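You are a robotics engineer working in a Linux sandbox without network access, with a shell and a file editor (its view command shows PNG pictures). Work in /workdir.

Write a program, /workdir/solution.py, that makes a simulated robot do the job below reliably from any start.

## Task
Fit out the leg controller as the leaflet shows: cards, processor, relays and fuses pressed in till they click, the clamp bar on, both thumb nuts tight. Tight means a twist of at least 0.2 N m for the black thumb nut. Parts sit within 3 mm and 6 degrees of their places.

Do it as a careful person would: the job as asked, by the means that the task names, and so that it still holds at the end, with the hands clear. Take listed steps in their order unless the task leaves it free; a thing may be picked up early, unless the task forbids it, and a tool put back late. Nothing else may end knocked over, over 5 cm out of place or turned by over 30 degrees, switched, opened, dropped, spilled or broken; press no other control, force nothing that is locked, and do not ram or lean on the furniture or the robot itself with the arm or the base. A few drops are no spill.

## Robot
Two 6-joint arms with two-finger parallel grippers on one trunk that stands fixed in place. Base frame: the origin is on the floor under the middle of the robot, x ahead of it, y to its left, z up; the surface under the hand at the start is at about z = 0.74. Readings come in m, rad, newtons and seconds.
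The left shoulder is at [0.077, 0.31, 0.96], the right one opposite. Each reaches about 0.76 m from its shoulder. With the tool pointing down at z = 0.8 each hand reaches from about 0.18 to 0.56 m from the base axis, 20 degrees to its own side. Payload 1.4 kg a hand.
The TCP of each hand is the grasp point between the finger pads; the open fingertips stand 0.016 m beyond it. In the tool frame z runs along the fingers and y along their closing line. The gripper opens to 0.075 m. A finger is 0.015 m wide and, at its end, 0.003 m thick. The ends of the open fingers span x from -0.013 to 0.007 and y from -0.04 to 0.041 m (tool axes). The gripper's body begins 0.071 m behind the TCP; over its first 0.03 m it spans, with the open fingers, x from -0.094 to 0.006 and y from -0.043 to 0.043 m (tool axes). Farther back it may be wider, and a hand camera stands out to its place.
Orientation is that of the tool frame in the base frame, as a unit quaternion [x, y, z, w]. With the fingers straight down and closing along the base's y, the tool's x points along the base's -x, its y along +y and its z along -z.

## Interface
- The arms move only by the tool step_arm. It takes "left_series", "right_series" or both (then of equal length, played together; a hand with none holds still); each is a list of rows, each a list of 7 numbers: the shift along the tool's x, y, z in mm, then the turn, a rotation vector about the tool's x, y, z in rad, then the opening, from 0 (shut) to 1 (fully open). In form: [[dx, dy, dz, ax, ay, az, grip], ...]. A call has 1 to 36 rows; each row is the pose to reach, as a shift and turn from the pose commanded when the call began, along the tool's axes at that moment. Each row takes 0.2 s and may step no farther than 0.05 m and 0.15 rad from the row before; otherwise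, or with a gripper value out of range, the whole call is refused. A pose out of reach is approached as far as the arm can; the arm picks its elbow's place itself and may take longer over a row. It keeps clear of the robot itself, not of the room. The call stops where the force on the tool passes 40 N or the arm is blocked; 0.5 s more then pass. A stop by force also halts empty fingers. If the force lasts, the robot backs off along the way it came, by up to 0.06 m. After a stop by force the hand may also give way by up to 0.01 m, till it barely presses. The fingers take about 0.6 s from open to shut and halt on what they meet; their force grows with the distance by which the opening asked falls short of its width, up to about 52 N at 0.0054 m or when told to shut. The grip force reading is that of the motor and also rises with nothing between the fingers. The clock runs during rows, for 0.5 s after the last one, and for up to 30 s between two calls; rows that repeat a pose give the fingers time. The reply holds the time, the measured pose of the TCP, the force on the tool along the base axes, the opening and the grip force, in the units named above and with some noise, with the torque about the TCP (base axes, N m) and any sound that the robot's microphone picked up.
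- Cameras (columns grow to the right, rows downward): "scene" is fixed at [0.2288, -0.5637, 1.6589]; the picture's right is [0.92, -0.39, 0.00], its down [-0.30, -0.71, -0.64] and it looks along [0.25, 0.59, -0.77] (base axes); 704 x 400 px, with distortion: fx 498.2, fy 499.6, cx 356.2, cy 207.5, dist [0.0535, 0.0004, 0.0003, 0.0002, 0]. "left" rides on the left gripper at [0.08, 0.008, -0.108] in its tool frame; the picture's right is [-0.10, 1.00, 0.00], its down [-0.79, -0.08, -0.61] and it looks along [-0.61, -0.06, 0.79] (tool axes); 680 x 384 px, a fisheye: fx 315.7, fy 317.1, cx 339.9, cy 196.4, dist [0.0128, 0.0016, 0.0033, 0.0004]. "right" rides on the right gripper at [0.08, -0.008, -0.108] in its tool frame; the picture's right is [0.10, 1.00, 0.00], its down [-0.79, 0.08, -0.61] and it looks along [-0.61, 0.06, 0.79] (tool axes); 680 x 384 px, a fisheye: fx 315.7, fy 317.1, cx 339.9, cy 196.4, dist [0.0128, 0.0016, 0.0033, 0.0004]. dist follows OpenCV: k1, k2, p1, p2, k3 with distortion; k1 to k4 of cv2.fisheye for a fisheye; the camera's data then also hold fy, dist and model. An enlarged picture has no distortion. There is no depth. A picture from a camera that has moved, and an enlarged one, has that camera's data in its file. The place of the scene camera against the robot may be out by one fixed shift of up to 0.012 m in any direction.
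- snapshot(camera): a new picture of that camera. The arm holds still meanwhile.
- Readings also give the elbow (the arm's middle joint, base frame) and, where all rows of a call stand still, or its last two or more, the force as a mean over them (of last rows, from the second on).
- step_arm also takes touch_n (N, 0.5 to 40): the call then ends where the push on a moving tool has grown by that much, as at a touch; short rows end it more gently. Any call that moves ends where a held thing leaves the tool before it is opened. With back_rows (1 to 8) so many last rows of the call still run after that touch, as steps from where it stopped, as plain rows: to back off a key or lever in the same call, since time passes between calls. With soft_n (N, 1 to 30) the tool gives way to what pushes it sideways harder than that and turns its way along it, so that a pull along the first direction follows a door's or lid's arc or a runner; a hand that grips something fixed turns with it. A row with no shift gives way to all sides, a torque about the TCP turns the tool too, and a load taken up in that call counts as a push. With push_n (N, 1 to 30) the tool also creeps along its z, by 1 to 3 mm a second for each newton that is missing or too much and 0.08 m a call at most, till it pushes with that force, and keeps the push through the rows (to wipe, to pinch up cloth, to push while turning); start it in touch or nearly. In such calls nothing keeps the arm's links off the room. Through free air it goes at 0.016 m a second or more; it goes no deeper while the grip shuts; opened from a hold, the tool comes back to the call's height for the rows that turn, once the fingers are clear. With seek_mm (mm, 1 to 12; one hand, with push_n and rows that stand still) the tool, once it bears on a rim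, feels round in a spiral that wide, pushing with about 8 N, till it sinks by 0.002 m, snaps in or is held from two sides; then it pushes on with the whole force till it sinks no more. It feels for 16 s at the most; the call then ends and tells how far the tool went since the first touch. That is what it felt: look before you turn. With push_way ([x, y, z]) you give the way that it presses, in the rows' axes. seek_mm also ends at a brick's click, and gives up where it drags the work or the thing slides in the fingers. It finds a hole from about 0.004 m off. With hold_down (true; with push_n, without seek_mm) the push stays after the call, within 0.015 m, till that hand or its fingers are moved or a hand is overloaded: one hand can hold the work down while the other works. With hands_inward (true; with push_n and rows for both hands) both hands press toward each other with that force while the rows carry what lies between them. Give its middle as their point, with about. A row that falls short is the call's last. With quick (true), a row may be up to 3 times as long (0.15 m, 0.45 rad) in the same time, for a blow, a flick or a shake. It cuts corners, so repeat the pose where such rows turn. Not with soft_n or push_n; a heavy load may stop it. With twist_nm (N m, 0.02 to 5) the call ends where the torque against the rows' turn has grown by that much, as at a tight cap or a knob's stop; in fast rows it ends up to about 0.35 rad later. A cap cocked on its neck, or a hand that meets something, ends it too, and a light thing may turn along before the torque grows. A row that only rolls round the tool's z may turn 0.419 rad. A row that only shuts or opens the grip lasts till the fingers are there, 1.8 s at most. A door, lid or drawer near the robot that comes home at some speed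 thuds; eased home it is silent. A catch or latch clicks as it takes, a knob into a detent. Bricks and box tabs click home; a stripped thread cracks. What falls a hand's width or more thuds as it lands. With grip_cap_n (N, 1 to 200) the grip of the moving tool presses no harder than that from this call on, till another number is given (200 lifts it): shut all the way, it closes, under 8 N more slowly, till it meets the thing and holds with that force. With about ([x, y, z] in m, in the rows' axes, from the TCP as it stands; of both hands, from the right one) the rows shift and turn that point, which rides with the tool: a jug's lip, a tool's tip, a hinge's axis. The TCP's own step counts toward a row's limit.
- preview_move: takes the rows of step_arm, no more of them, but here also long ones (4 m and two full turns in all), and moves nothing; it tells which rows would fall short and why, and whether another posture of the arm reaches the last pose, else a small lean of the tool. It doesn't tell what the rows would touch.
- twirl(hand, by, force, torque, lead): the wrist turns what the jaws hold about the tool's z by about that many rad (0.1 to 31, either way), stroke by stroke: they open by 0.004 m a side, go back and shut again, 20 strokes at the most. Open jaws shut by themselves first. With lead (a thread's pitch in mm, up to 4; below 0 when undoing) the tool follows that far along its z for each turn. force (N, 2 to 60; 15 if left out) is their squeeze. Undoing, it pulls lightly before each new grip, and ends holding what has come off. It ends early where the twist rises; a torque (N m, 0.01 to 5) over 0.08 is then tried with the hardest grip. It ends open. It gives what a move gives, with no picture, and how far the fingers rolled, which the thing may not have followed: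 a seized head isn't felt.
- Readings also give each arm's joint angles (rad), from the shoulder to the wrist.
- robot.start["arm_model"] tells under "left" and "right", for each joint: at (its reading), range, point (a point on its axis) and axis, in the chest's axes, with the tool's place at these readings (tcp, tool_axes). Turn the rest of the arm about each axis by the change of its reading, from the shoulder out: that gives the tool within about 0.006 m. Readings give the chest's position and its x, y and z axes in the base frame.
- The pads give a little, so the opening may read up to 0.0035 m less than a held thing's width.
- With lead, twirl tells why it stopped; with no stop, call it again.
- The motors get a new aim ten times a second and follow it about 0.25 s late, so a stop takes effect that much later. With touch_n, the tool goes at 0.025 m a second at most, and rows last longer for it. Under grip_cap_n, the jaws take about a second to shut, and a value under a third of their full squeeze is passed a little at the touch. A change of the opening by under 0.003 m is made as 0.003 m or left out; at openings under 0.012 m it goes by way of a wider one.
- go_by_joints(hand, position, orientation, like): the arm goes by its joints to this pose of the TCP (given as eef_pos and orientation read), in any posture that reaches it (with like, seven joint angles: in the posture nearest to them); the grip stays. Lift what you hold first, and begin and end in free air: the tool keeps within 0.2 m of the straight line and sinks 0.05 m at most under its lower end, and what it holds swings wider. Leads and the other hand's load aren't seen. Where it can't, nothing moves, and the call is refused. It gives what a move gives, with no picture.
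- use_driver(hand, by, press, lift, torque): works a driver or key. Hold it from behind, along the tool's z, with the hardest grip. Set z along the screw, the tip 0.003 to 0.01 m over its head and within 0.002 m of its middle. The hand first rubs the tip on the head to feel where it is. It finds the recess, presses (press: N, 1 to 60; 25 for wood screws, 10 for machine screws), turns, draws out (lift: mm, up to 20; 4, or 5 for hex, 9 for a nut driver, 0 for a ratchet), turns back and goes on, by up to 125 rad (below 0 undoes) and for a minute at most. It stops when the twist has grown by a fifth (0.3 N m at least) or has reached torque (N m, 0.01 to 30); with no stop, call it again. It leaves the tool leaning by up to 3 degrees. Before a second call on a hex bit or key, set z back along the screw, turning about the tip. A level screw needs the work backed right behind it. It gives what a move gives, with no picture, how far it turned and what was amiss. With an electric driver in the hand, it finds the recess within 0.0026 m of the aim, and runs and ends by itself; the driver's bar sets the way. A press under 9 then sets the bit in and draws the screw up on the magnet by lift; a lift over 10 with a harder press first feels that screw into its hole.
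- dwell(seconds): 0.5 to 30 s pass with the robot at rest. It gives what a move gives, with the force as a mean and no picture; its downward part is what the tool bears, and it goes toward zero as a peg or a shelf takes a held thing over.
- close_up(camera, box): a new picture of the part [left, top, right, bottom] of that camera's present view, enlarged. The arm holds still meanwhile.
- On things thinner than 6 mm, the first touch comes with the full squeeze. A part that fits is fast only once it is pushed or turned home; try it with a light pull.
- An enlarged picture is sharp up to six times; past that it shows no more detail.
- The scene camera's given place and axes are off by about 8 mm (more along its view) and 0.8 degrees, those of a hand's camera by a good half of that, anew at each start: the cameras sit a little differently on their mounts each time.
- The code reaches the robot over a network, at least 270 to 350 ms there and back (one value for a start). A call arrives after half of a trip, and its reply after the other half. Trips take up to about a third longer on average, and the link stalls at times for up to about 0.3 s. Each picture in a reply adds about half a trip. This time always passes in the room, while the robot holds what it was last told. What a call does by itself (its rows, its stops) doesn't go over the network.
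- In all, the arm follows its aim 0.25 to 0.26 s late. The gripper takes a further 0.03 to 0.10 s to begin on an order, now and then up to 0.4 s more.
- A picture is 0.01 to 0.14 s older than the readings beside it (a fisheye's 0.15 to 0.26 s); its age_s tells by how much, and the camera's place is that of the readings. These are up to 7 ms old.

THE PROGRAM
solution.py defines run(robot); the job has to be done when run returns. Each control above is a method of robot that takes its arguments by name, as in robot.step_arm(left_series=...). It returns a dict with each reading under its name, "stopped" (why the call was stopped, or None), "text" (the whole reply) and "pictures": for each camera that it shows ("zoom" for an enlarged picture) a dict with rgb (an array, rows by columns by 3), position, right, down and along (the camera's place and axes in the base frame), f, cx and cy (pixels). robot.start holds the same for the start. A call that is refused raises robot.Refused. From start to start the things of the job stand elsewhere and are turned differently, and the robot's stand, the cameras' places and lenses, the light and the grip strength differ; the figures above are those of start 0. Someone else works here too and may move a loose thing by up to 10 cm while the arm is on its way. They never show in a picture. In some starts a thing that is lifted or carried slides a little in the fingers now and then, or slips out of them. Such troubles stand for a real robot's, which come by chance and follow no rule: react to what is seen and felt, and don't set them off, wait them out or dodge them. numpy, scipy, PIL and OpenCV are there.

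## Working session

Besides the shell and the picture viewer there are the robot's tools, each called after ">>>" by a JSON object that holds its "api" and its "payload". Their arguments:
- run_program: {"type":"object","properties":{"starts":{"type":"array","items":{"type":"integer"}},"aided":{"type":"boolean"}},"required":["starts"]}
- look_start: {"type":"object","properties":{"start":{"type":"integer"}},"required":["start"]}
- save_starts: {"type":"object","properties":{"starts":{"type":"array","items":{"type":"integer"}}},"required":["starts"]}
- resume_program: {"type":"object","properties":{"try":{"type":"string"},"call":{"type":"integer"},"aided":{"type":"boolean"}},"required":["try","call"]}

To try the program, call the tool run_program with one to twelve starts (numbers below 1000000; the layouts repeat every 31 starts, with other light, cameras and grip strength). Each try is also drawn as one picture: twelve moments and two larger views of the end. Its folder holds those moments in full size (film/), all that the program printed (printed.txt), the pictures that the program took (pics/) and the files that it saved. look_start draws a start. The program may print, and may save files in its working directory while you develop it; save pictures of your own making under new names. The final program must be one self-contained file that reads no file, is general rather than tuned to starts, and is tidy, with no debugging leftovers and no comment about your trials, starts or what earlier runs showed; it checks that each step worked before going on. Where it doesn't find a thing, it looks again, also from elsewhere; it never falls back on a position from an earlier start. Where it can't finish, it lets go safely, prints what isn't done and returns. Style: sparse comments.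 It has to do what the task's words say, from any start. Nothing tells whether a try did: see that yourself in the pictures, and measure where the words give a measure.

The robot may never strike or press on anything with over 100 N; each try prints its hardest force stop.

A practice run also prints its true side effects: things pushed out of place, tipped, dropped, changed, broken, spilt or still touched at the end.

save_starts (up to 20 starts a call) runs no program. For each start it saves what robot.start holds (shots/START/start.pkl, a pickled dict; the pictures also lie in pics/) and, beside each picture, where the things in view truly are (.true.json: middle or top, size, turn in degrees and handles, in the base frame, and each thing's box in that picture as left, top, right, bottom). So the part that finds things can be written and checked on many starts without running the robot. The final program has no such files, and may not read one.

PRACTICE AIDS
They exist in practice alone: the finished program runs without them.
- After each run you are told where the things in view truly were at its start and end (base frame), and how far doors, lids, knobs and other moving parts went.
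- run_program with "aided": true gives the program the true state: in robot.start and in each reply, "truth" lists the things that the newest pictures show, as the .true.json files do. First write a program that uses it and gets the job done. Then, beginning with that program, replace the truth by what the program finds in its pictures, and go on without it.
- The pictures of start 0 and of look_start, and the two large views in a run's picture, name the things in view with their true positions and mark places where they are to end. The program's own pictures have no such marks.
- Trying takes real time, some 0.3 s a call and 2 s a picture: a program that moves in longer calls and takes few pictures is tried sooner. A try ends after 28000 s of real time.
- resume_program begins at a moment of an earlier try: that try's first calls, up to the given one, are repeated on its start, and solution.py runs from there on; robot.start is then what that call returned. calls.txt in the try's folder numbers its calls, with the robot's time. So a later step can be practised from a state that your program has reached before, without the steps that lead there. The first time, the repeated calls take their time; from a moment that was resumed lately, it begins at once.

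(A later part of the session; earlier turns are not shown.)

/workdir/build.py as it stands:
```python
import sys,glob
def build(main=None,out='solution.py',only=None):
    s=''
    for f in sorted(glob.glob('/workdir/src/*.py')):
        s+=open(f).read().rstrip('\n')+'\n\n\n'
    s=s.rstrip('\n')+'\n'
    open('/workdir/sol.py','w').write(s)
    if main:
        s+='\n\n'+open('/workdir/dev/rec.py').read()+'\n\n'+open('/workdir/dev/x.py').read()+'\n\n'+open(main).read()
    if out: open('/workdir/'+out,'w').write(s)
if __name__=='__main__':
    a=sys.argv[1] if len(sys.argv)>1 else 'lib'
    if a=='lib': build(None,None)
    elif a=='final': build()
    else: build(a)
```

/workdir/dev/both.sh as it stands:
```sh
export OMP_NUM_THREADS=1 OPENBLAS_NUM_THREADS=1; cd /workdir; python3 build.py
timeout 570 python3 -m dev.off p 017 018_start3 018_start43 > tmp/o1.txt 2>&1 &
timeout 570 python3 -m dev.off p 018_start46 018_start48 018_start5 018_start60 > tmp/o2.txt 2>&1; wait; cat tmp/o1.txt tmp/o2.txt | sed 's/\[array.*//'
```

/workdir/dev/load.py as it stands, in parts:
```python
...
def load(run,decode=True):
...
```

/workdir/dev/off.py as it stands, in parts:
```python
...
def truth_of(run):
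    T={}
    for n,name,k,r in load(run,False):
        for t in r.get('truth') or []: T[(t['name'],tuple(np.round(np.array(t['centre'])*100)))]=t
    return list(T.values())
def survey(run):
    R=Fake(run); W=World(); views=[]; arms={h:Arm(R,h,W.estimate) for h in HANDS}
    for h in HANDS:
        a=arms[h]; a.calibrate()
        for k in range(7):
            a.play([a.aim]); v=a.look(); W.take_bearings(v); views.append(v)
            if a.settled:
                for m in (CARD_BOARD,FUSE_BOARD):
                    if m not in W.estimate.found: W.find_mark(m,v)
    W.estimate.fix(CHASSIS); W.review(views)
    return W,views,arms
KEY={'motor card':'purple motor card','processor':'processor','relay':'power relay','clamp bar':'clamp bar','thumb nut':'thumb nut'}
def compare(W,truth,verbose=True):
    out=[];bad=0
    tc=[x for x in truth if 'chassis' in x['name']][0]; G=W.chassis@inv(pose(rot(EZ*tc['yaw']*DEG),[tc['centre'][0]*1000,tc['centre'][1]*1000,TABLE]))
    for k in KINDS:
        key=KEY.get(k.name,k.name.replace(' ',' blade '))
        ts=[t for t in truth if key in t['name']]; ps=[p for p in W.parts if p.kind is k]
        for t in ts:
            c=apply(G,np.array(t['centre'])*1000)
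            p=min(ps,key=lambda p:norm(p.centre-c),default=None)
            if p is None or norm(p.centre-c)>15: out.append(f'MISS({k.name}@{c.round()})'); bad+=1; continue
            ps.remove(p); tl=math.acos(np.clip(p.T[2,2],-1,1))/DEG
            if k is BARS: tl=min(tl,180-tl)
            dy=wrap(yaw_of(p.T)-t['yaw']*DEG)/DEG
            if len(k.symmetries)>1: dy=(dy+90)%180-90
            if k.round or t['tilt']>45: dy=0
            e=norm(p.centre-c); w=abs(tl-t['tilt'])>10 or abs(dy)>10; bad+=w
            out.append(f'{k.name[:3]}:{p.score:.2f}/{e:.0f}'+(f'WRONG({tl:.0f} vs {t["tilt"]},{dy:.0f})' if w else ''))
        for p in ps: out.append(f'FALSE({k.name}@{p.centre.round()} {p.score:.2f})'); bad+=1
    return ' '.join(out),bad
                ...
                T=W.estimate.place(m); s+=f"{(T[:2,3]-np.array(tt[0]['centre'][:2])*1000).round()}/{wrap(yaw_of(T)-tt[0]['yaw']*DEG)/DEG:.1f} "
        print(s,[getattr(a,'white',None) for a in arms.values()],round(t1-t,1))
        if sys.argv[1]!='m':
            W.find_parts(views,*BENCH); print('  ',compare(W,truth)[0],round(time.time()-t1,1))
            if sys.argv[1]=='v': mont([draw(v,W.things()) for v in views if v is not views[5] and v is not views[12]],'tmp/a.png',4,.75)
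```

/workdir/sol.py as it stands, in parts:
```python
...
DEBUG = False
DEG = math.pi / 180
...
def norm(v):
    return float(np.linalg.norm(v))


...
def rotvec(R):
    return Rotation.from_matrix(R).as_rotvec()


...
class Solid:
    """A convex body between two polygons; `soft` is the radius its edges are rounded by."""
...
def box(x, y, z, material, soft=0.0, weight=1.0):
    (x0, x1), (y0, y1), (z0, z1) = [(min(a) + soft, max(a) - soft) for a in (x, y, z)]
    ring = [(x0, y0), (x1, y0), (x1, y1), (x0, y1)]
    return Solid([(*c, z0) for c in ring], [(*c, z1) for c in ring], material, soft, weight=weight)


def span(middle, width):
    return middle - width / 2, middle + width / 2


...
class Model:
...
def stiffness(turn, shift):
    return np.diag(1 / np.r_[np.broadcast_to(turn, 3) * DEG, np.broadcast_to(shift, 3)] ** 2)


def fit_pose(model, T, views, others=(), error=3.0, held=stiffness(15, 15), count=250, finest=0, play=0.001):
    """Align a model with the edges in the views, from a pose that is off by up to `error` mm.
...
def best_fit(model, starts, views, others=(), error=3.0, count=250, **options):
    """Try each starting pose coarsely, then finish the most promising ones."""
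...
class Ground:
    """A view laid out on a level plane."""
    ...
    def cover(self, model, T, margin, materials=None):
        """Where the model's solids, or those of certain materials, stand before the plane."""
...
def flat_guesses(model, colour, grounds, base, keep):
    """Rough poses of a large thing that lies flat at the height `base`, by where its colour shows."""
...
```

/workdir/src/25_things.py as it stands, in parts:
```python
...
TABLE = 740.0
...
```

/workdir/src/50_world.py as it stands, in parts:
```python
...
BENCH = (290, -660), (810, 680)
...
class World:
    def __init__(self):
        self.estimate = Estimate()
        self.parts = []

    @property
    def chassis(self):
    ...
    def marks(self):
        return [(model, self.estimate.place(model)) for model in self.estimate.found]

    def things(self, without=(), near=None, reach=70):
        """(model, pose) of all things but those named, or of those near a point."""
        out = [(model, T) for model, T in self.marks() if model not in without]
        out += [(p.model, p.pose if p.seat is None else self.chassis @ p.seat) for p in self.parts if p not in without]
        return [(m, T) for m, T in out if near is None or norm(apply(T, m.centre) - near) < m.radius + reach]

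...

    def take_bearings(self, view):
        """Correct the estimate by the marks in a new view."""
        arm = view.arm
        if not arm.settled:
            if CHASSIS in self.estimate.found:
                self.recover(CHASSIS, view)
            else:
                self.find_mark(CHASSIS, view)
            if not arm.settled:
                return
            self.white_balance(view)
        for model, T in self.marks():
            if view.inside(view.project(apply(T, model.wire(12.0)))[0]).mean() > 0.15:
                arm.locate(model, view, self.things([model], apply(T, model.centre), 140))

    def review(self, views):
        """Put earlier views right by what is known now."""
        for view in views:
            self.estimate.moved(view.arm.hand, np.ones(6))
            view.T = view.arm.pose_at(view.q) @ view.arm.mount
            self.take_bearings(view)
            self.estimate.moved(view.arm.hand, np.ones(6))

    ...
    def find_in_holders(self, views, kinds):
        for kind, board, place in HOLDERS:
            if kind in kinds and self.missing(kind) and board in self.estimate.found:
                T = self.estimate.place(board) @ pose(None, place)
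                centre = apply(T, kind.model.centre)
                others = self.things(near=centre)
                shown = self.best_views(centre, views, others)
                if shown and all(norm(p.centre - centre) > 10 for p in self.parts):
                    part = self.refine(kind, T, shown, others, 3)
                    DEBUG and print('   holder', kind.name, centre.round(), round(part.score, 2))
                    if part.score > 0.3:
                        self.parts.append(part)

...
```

View /workdir/tmp/a.png

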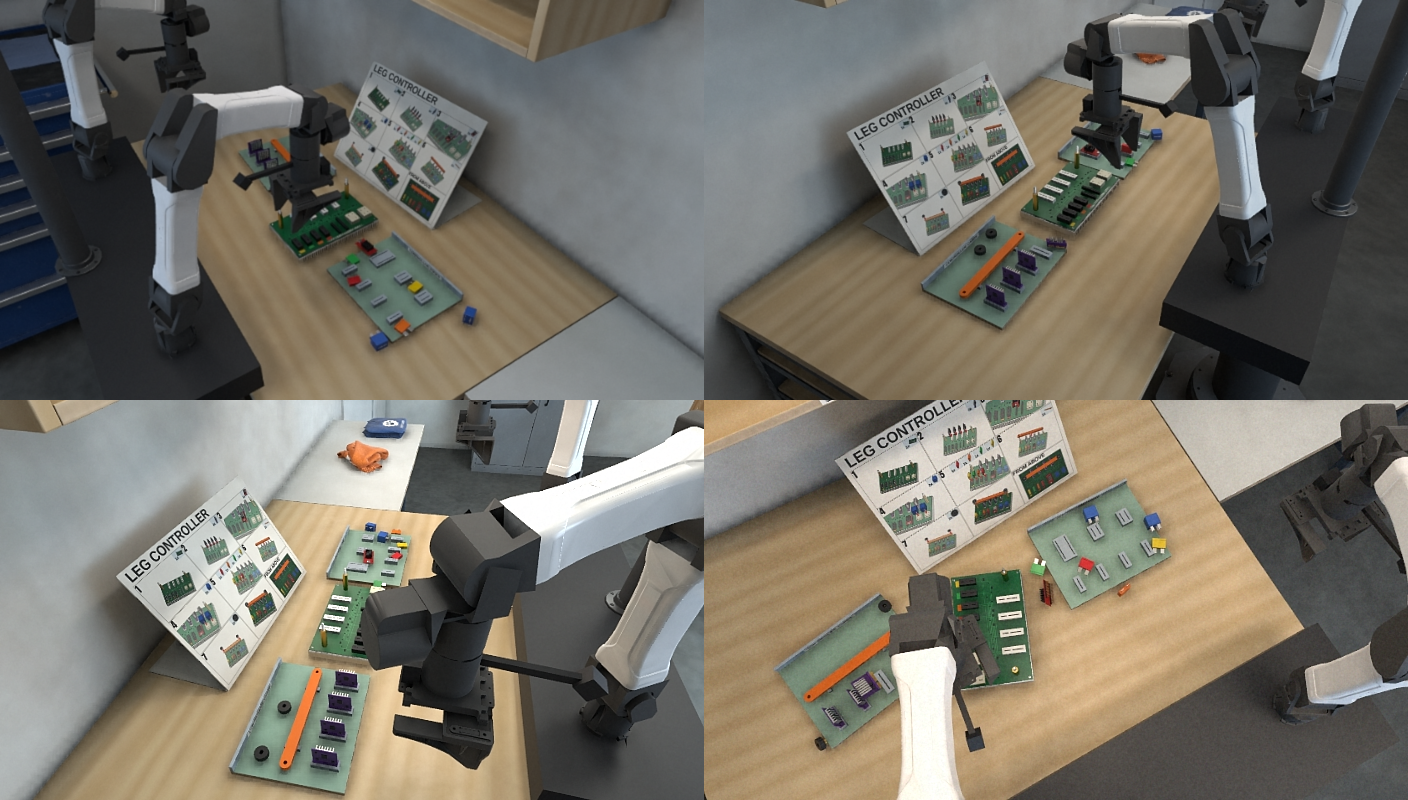

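```bash
cd /workdir; export OMP_NUM_THREADS=1 OPENBLAS_NUM_THREADS=1; python3 - <<'E'
s=open('src/25_things.py').read()
s+='''LEAFLET = Model([Solid(*[[(x + a, y, z) for a, y in ((0, -210), (2, -210), (2, 210), (0, 210))]
                         for x, z in ((0, 0), (134, 265))], 'white')])
LEAFLET_FOOT = Model([box((0, 50), span(0, 420), (0, 1), 'white'), box((-30, 0), span(0, 460), (0, 1), 'mat')])
'''
open('src/25_things.py','w').write(s)
s=open('src/50_world.py').read()
s=s.replace("        self.parts = []\n","        self.parts = []\n        self.fixtures = []\n",1)
s=s.replace("out = [(model, T) for model, T in self.marks() if model not in without]","out = [(model, T) for model, T in self.marks() + self.fixtures if model not in without]")
s=s.replace('''    def take_bearings(''','''    def find_leaflet(self, views):
        grounds = [Ground(view, *BENCH, TABLE, 6.0) for view in views]
        for ground in grounds:
            for model, T in self.marks():
                ground.open *= 1 - ground.cover(model, T, 8)
        starts = flat_guesses(LEAFLET_FOOT, 'white', grounds, TABLE, 4)
        if starts:
            fit = best_fit(LEAFLET, starts, views, self.marks(), 25, held=stiffness([1, 1, 8], [25, 25, 2]), play=2)
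            DEBUG and print('leaflet', fit.quality, fit.seen, fit.T[:3, 3], rotvec(fit.T[:3, :3]) / DEG, [S[:2, 3] for S in starts])
            if fit.quality > 0.2:
                self.fixtures = [(LEAFLET, fit.T)]

    def take_bearings(''')
open('src/50_world.py','w').write(s)
s=open('dev/off.py').read()
s=s.replace("W.review(views)\n","W.review(views); W.find_leaflet(views)\n")
s=s.replace("            e=norm(p.centre-c);","            ERR.append(p.centre-c); e=norm(p.centre-c);").replace("KEY={","ERR=[]\nKEY={")
s=s.replace("round(time.time()-t1,1))","round(time.time()-t1,1),np.median(ERR,0),np.std(ERR,0)); ERR.clear()")
open('dev/off.py','w').write(s)
E
python3 build.py; python3 - <<'E'
from dev.off import *
sol.DEBUG=True
for r in sorted(glob.glob('runs/01[78]*')):
    run=r.split('/')[-1]; T=truth_of(run)
    t=[t for t in T if 'leaflet' in t['name']]
    print(run,[(x['centre'][0]*1000-96,x['centre'][1]*1000,x['yaw']+90) for x in t][:1],end=' '); survey(run)
E
```

```text
017_start0 [(715.0, 23.0, 0.0)] leaflet 0.945747830063863 1099.55 [713.49  24.38 745.1 ] [ 0.05  3.36 -0.42] [array([716.,  24.]), array([ 596., -636.]), array([764.,  24.]), array([ 614., -516.])]
017_start14 [(700.0, 121.0, 4.0)] leaflet 0.9904571135678757 253.0 [ 695.92 -519.5   740.02] [ -0.17   0.18 -89.79] [array([686., 150.]), array([ 596., -612.]), array([806., 234.]), array([ 692., -522.])]
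018_start34 [(682.0, 13.0, 1.0)] leaflet 0.9690296307480756 944.0 [679.95  12.03 745.35] [0.19 2.88 0.62] [array([680.,  12.]), array([806.,  12.]), array([ 680., -648.]), array([ 698., -468.])]
018_start37 [] leaflet 0.7059928091904024 834.1 [705.72  22.95 747.  ] [ 0.14  1.95 -2.62] [array([710.,  42.]), array([ 686., -522.]), array([ 686., -660.]), array([764.,  48.])]
018_start39 [(706.0, 70.0, 6.0)] leaflet 0.9181026948165537 1232.05 [704.5   63.73 745.25] [-0.18  3.29  6.3 ] [array([704.,  66.]), array([ 602., -624.]), array([ 596., -516.]), array([746., 132.])]
018_start43 [(699.0, 197.0, 4.0)] leaflet 0.9580531249865648 1162.4 [697.51 189.18 746.66] [0.08 2.93 3.67] [array([692., 198.]), array([ 596., -642.]), array([806., 300.]), array([ 698., -474.])]
018_start46 [] leaflet 0.935862731417436 1095.15 [702.14   5.09 747.03] [-0.25  3.31  9.67] [array([698.,  18.]), array([ 698., -660.]), array([446., 576.]), array([746.,  18.])]
018_start48 [(685.0, 55.0, 0.0)] leaflet 0.9506104381422584 1123.1499999999999 [681.87  52.12 745.93] [ 0.04  3.34 -0.58] [array([686.,  54.]), array([806.,  48.]), array([ 626., -630.]), array([ 692., -522.])]
018_start50 [] leaflet 0.9362994620785332 1190.7 [694.22  62.32 749.28] [-0.1   3.52 -1.33] [array([698.,  66.]), array([434., 582.]), array([746., 138.]), array([752., 252.])]
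018_start52 [] leaflet 0.9752419920098826 799.0 [725.39  55.85 743.77] [-0.09  2.32  0.56] [array([728.,  54.]), array([776.,  54.]), array([ 632., -660.]), array([ 692., -522.])]
018_start58 [(678.0, -4.0, 7.0)] leaflet 0.9481390855420402 1154.9 [675.46 -12.63 746.35] [-0.17  3.15  6.78] [array([674.,  -6.]), array([ 674., -660.]), array([806., 102.]), array([632., 150.])]
018_start60 [] leaflet 0.9439257421372489 932.6 [754.01   0.73 745.51] [ 0.16  3.83 -2.77] [array([758.,   0.]), array([800.,  -6.]), array([ 746., -516.]), array([ 746., -654.])]
```

```bash
cd /workdir; export OMP_NUM_THREADS=1 OPENBLAS_NUM_THREADS=1; python3 - <<'E'
s=open('src/25_things.py').read()
s=s.replace("((0, 0), (134, 265))","((0, 7), (148.5, 264))")
open('src/25_things.py','w').write(s)
s=open('src/50_world.py').read()
a=s.index("        starts = flat_guesses(LEAFLET_FOOT"); b=s.index("    def take_bearings(")
s=s[:a]+'''        fits = [fit_pose(LEAFLET, T, views, self.marks(), 30, stiffness([1, 1, 8], [25, 25, 2]), play=2)
                for T in flat_guesses(LEAFLET_FOOT, 'white', grounds, TABLE, 3)]
        fits = sorted((fit for fit in fits if fit.quality > 0.4), key=lambda fit: -fit.quality * fit.seen)
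        self.fixtures = [(LEAFLET, fit.T) for fit in fits[:1]]

'''+s[b:]
s=s.replace("                    if part.score > 0.3:","                    if part.score > 0.27:")
open('src/50_world.py','w').write(s)
s=open('dev/off.py').read()
s=s.replace("        print(s,[","        print(s,[T[:3,3].round() for _,T in W.fixtures],[")
open('dev/off.py','w').write(s)
E
sed -i "s/ | sed 's.*$/ | sed 's\/\\\\[array([^)]*float32.*\/\/'/" dev/both.sh; bash dev/both.sh
```

```text
017_start0 [-2.  2.]/-0.5 [-1.  3.]/-0.1 [-2.  3.]/-0.4  [array([713.,  24., 739.])] 
   mot:0.53/3 mot:0.51/2 mot:0.71/2 mot:0.58/2 pro:0.56/2 rel:0.67/2 rel:0.48/3 red:0.70/4 ora:0.68/3 gre:0.58/2 yel:0.55/3 cla:0.67/3 thu:0.62/3 thu:0.64/4 8.3 [0.04 0.5  1.02] [2.   0.74 1.35]
017_start14 [-6. -0.]/0.6 [-6.  1.]/-0.1 [-6.  0.]/0.2  [array([688., 121., 744.])] 
   mot:0.34/4 mot:0.32/3 mot:0.67/3 mot:0.46/2 pro:0.61/1 rel:0.73/2 rel:0.36/4 red:0.50/5 ora:0.77/3 gre:0.39/6 yel:0.50/3 cla:0.77/3 thu:0.45/6 thu:0.64/2 9.1 [0.28 1.07 0.16] [2.59 1.21 1.87]
018_start34 [-2.  0.]/-0.1 [-2. -0.]/0.5 [-2.  0.]/0.0  [array([680.,  12., 739.])] 
   mot:0.48/1 mot:0.55/1 mot:0.49/1 mot:0.56/1 pro:0.52/2 rel:0.58/1 rel:0.71/1 red:0.71/3 ora:0.59/4 gre:0.56/3 yel:0.76/2 cla:0.70/2 thu:0.65/5WRONG(11 vs 0,0) thu:0.57/3 9.7 [ 0.05 -0.16  1.35] [0.56 0.52 1.89]
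018_start37 [-9. -2.]/0.2 [-8. -2.]/-0.3 [-11.  -3.]/0.1  [array([703.,  24., 744.])] 
   mot:0.42/3 mot:0.42/3 MISS(motor card@[462. 297. 775.]) mot:0.51/2 pro:0.52/2 rel:0.58/3 rel:0.67/4 red:0.31/3 ora:0.50/4 gre:0.30/2 yel:0.48/3 cla:0.61/5 thu:0.58/3 thu:0.58/6WRONG(16 vs 0,0) 7.8 [-1.45 -0.76  0.66] [2.39 0.98 1.9 ]
018_start39 [-2.  2.]/0.5 [-3.  3.]/0.3 [1. 3.]/0.4  [array([704.,  64., 739.])] 
   mot:0.42/2 mot:0.45/1 mot:0.44/1 mot:0.36/2 pro:0.53/1 rel:0.62/1 rel:0.64/2 red:0.72/2 ora:0.68/0 gre:0.64/1 yel:0.52/4 cla:0.48/5 thu:0.59/2 thu:0.63/3 7.3 [0.4  0.35 0.75] [0.83 0.42 1.55]
018_start43 [-1. -2.]/-0.2 [-1. -2.]/0.0 [-1. -2.]/0.0  [array([701., 188., 735.])] 
   mot:0.44/2 mot:0.46/1 mot:0.37/3 mot:0.60/1 pro:0.55/2 rel:0.68/1 rel:0.71/1 red:0.62/2 ora:0.71/4 gre:0.71/2 yel:0.67/1 cla:0.54/6 thu:0.60/1 thu:0.48/5 7.4 [ 0.6  -0.18  0.95] [1.12 0.54 1.95]
018_start46 [ 1. -7.]/0.2 [ 4. -7.]/-0.7 [ 1. -6.]/-0.3  [array([702.,   5., 740.])] 
   mot:0.43/3 mot:0.42/3 mot:0.43/2 mot:0.37/3 pro:0.63/1 rel:0.62/4 rel:0.61/4 red:0.72/4 ora:0.67/4 gre:0.41/2 yel:0.78/12 cla:0.70/4 thu:0.54/5 thu:0.68/3 7.0 [0.41 0.01 0.94] [4.31 0.58 1.03]
018_start48 [-3. -3.]/-0.5 [-3. -3.]/-0.2 [-4. -3.]/0.1  [array([682.,  52., 739.])] 
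   mot:0.45/3 mot:0.47/3 mot:0.36/3 mot:0.35/2 pro:0.26/2 rel:0.58/3 rel:0.64/3 red:0.63/3 ora:0.65/4 gre:0.71/1 yel:0.61/2 cla:0.66/5 thu:0.63/2 thu:0.51/6 7.8 [ 0.13  0.8  -0.12] [2.22 0.92 2.01]
018_start50 [ 5. -2.]/-0.6 [ 9. -3.]/-0.6 [ 1. -4.]/-0.7  [array([695.,  62., 742.])] 
   mot:0.29/1 mot:0.53/1 mot:0.44/1 mot:0.56/2 pro:0.28/8WRONG(4 vs 5,180) rel:0.55/3 rel:0.62/2 red:0.61/2 ora:0.65/3 gre:0.53/2 MISS(yellow fuse@[ 412. -320.  756.]) cla:0.66/4 thu:0.66/1 thu:0.60/2 8.3 [ 0.37 -0.72  1.46] [1.24 1.96 0.94]
018_start52 [-3.  1.]/0.5 [-4.  1.]/-0.2 [-3.  0.]/0.6  [array([724.,  56., 739.])] 
   mot:0.52/2 mot:0.52/2 mot:0.32/1 mot:0.60/1 pro:0.60/1 rel:0.74/2 rel:0.68/2 red:0.57/3 ora:0.73/7 gre:0.38/1 yel:0.65/4 cla:0.67/3 thu:0.63/3 thu:0.69/2 6.0 [ 0.21 -0.46  0.17] [2.17 0.54 1.84]
018_start58 [-3.  2.]/0.0 [-4.  2.]/0.6 [-2.  1.]/0.2  [array([675., -13., 740.])] 
   mot:0.42/2 mot:0.39/1 mot:0.58/1 mot:0.54/1 pro:0.40/1 rel:0.67/2 rel:0.75/2 red:0.71/3 ora:0.68/6WRONG(6 vs 180,0) gre:0.55/1 yel:0.55/2 cla:0.69/2 thu:0.61/2 thu:0.62/1 8.9 [-0.26 -0.59  0.28] [1.11 1.27 1.15]
018_start60 [4. 3.]/0.5 [3. 3.]/0.2 [5. 3.]/0.2  [array([754.,   1., 739.])] 
   mot:0.48/3 mot:0.44/2 mot:0.50/1 mot:0.37/2 pro:0.56/1 rel:0.58/1 rel:0.65/2 red:0.70/3 ora:0.52/3 gre:0.65/3 yel:0.67/4 cla:0.59/3 thu:0.44/4 thu:0.65/2 7.7 [ 0.69 -0.26  0.81] [1.86 0.31 1.39]
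```

```bash
cd /workdir; cat dev/m7.py dev/m8.py | cut -c1-260; python3 - <<'E'
from dev.load import *
L=load('017_start0',False)
r=L[3][3]; print(L[3][1], r['text'][:900])
E
```

```text
def run(robot):
    robot = Rec(robot); K = restore(robot, 'c1'); est = K['est']; a = K['arms']['left']; H = K['H']
    seat = pose(None, CARD_SEATS[0]); rng = np.random.default_rng(1); np.set_printoptions(precision=1)
    def tool(x, y, z, rx=0, rz=0): return est.chassis @ seat @ pose(rot(np.array([rx, 0, rz]) * DEG), [x, y, z]) @ inv(H)
    def meas():
        nonlocal H
        v = a.look(apply(est.chassis @ seat, [0, 0, 10]), 110)
        c = a.locate(v, [(CARD, a.pose @ H)])
        f = fit_pose(CARD, a.pose @ H, [v], [(CHASSIS, est.chassis)], error=1.5, held=stiffness(.3, .3))
        H = inv(a.pose) @ f.T
        D = inv(est.chassis @ seat) @ f.T
        return np.r_[D[:3, 3], rotvec(D[:3, :3]) / DEG]
    for trial in range(24):
        mode = trial % 3
        x, y = rng.uniform(-2.5, 2.5, 2)
        a.line(tool(x, y, 14), pace=2); a.line(tool(x, y, 1), pace=1, hold=1)
        d = meas(); s = f'mode {mode} land {d}'
        for k in range(3):
            if d[2] < 6.8: break
            u = -unit(d[:2]); L = norm(d[:2])
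            if mode == 0: rows = [tool(*(d[:2] + u * (L + 9) * t), 1) for t in np.linspace(.2, 1, 16)]
            elif mode == 1: rows = [tool(*(d[:2] + u * (L + 3) * t), 1, 0, 2 * (0, 1, 0, -1)[i % 4]) for i, t in enumerate(np.linspace(.2, 1, 17))]
            else: rows = [tool(9 * math.sin(i * math.pi / 4), d[1] * (1 - 2.5 * i / 32), 1) for i in range(33)]
            a.play([a.command(T) for T in rows] + [a.command(rows[-1])])
            d = meas(); s += f' > {d[:3]}'
        print(s, 'OK' if d[2] < 6.8 else 'fail')
        a.line(tool(d[0], d[1], 18), pace=3)
def run(robot):
    robot = Rec(robot); K = restore(robot, 'c1'); est = K['est']; a = K['arms']['left']; H = K['H']
    seat = pose(None, CARD_SEATS[0]); np.set_printoptions(precision=1)
    def tool(x, y, z, rx=0, rz=0): return est.chassis @ seat @ pose(rot(np.array([rx, 0, rz]) * DEG), [x, y, z]) @ inv(H)
    def meas():
        nonlocal H
        v = a.look(apply(est.chassis @ seat, [0, 0, 10]), 110)
        c = a.locate(v, [(CARD, a.pose @ H)])
        f = fit_pose(CARD, a.pose @ H, [v], [(CHASSIS, est.chassis)], error=2.5, held=stiffness(1, .7))
        H = inv(a.pose) @ f.T
        D = inv(est.chassis @ seat) @ f.T
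        return np.r_[D[:3, 3], rotvec(D[:3, :3]) / DEG]
    a.line(tool(0, 0, 14), pace=2); a.line(tool(0, 0, 1), pace=1, hold=1)
    d = meas(); print('land', d)
    for k in range(3):
        if d[2] < 6.8: break
        u = -unit(d[:2]); L = norm(d[:2])
        rows = [tool(*(d[:2] + u * (L + 9) * t), 1) for t in np.linspace(.2, 1, 16)]
        a.play([a.command(T) for T in rows] + [a.command(rows[-1])])
        d = meas(); print('drag', d)
    for z in (-5, -15, -25, -35, -45, -55, -65, -75):
        r = a.line(tool(0, 0, z), pace=2, hold=3); say(r)
        d = meas(); print(z, d, 'F', a.force, r['left_wrist_torque'], 'dq', (ik('left', a.aim)[0] - a.q) / DEG)
        if 'click' in r['text'] or r['stopped']: break
    a.line(tool(0, 0, 0), pace=5, hold=2); print(meas(), a.force)
    a.grip(20); a.line(shifted(a.pose, [0, 0, 30]), pace=5, hold=2)
    v = a.look(apply(est.chassis @ seat, [0, 0, 10]), 110); c = a.locate(v, [(CARD, est.chassis @ seat)])
    f = fit_pose(CARD, est.chassis @ seat, [v], [(CHASSIS, est.chassis)], error=4); print(fmt(inv(est.chassis @ seat) @ f.T), fmt(est.chassis))
step_arm clock: 7.4
left_eef_pos: [0.4461, 0.096, 0.9883]
left_orientation: [0.692, 0.712, 0.049, 0.105]
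left_contact_force: [-0.9, 0.8, 0.9]
left_mean force: [-0.94, 1.0, -0.65]
left_wrist_torque: [0.01, 0.01, 0.01]
left_finger_gap: 0.0751
left_grasp_force: 0.0
left_joint angles: [0.59, 0.546, 0.0, 1.105, 1.267, 1.628, -0.96]
left_elbow: [0.19, 0.2131, 1.1861]
right_eef_pos: [0.2504, -0.4718, 1.0167]
right_orientation: [0.001, 1.0, -0.008, 0.0]
right_contact_force: [-0.8, 0.2, 0.6]
right_mean force: [0.1, 0.14, 0.07]
right_wrist_torque: [0.01, 0.0, 0.02]
right_finger_gap: 0.0751
right_grasp_force: 0.0
right_joint angles: [-0.627, 0.07, 0.0, 1.607, 1.454, 1.583, -0.623]
right_elbow: [0.091, -0.3231, 1.2229]
left joints allow a turn about the tool's z of: [1.047, -3.142]
chest position: [0.0, 0.0, 0.9601]
chest axes: [[1.0, 0.0, 0.0], [0.0, 1.0, 0.0], [0.0, 0.0, 1.0]]
```

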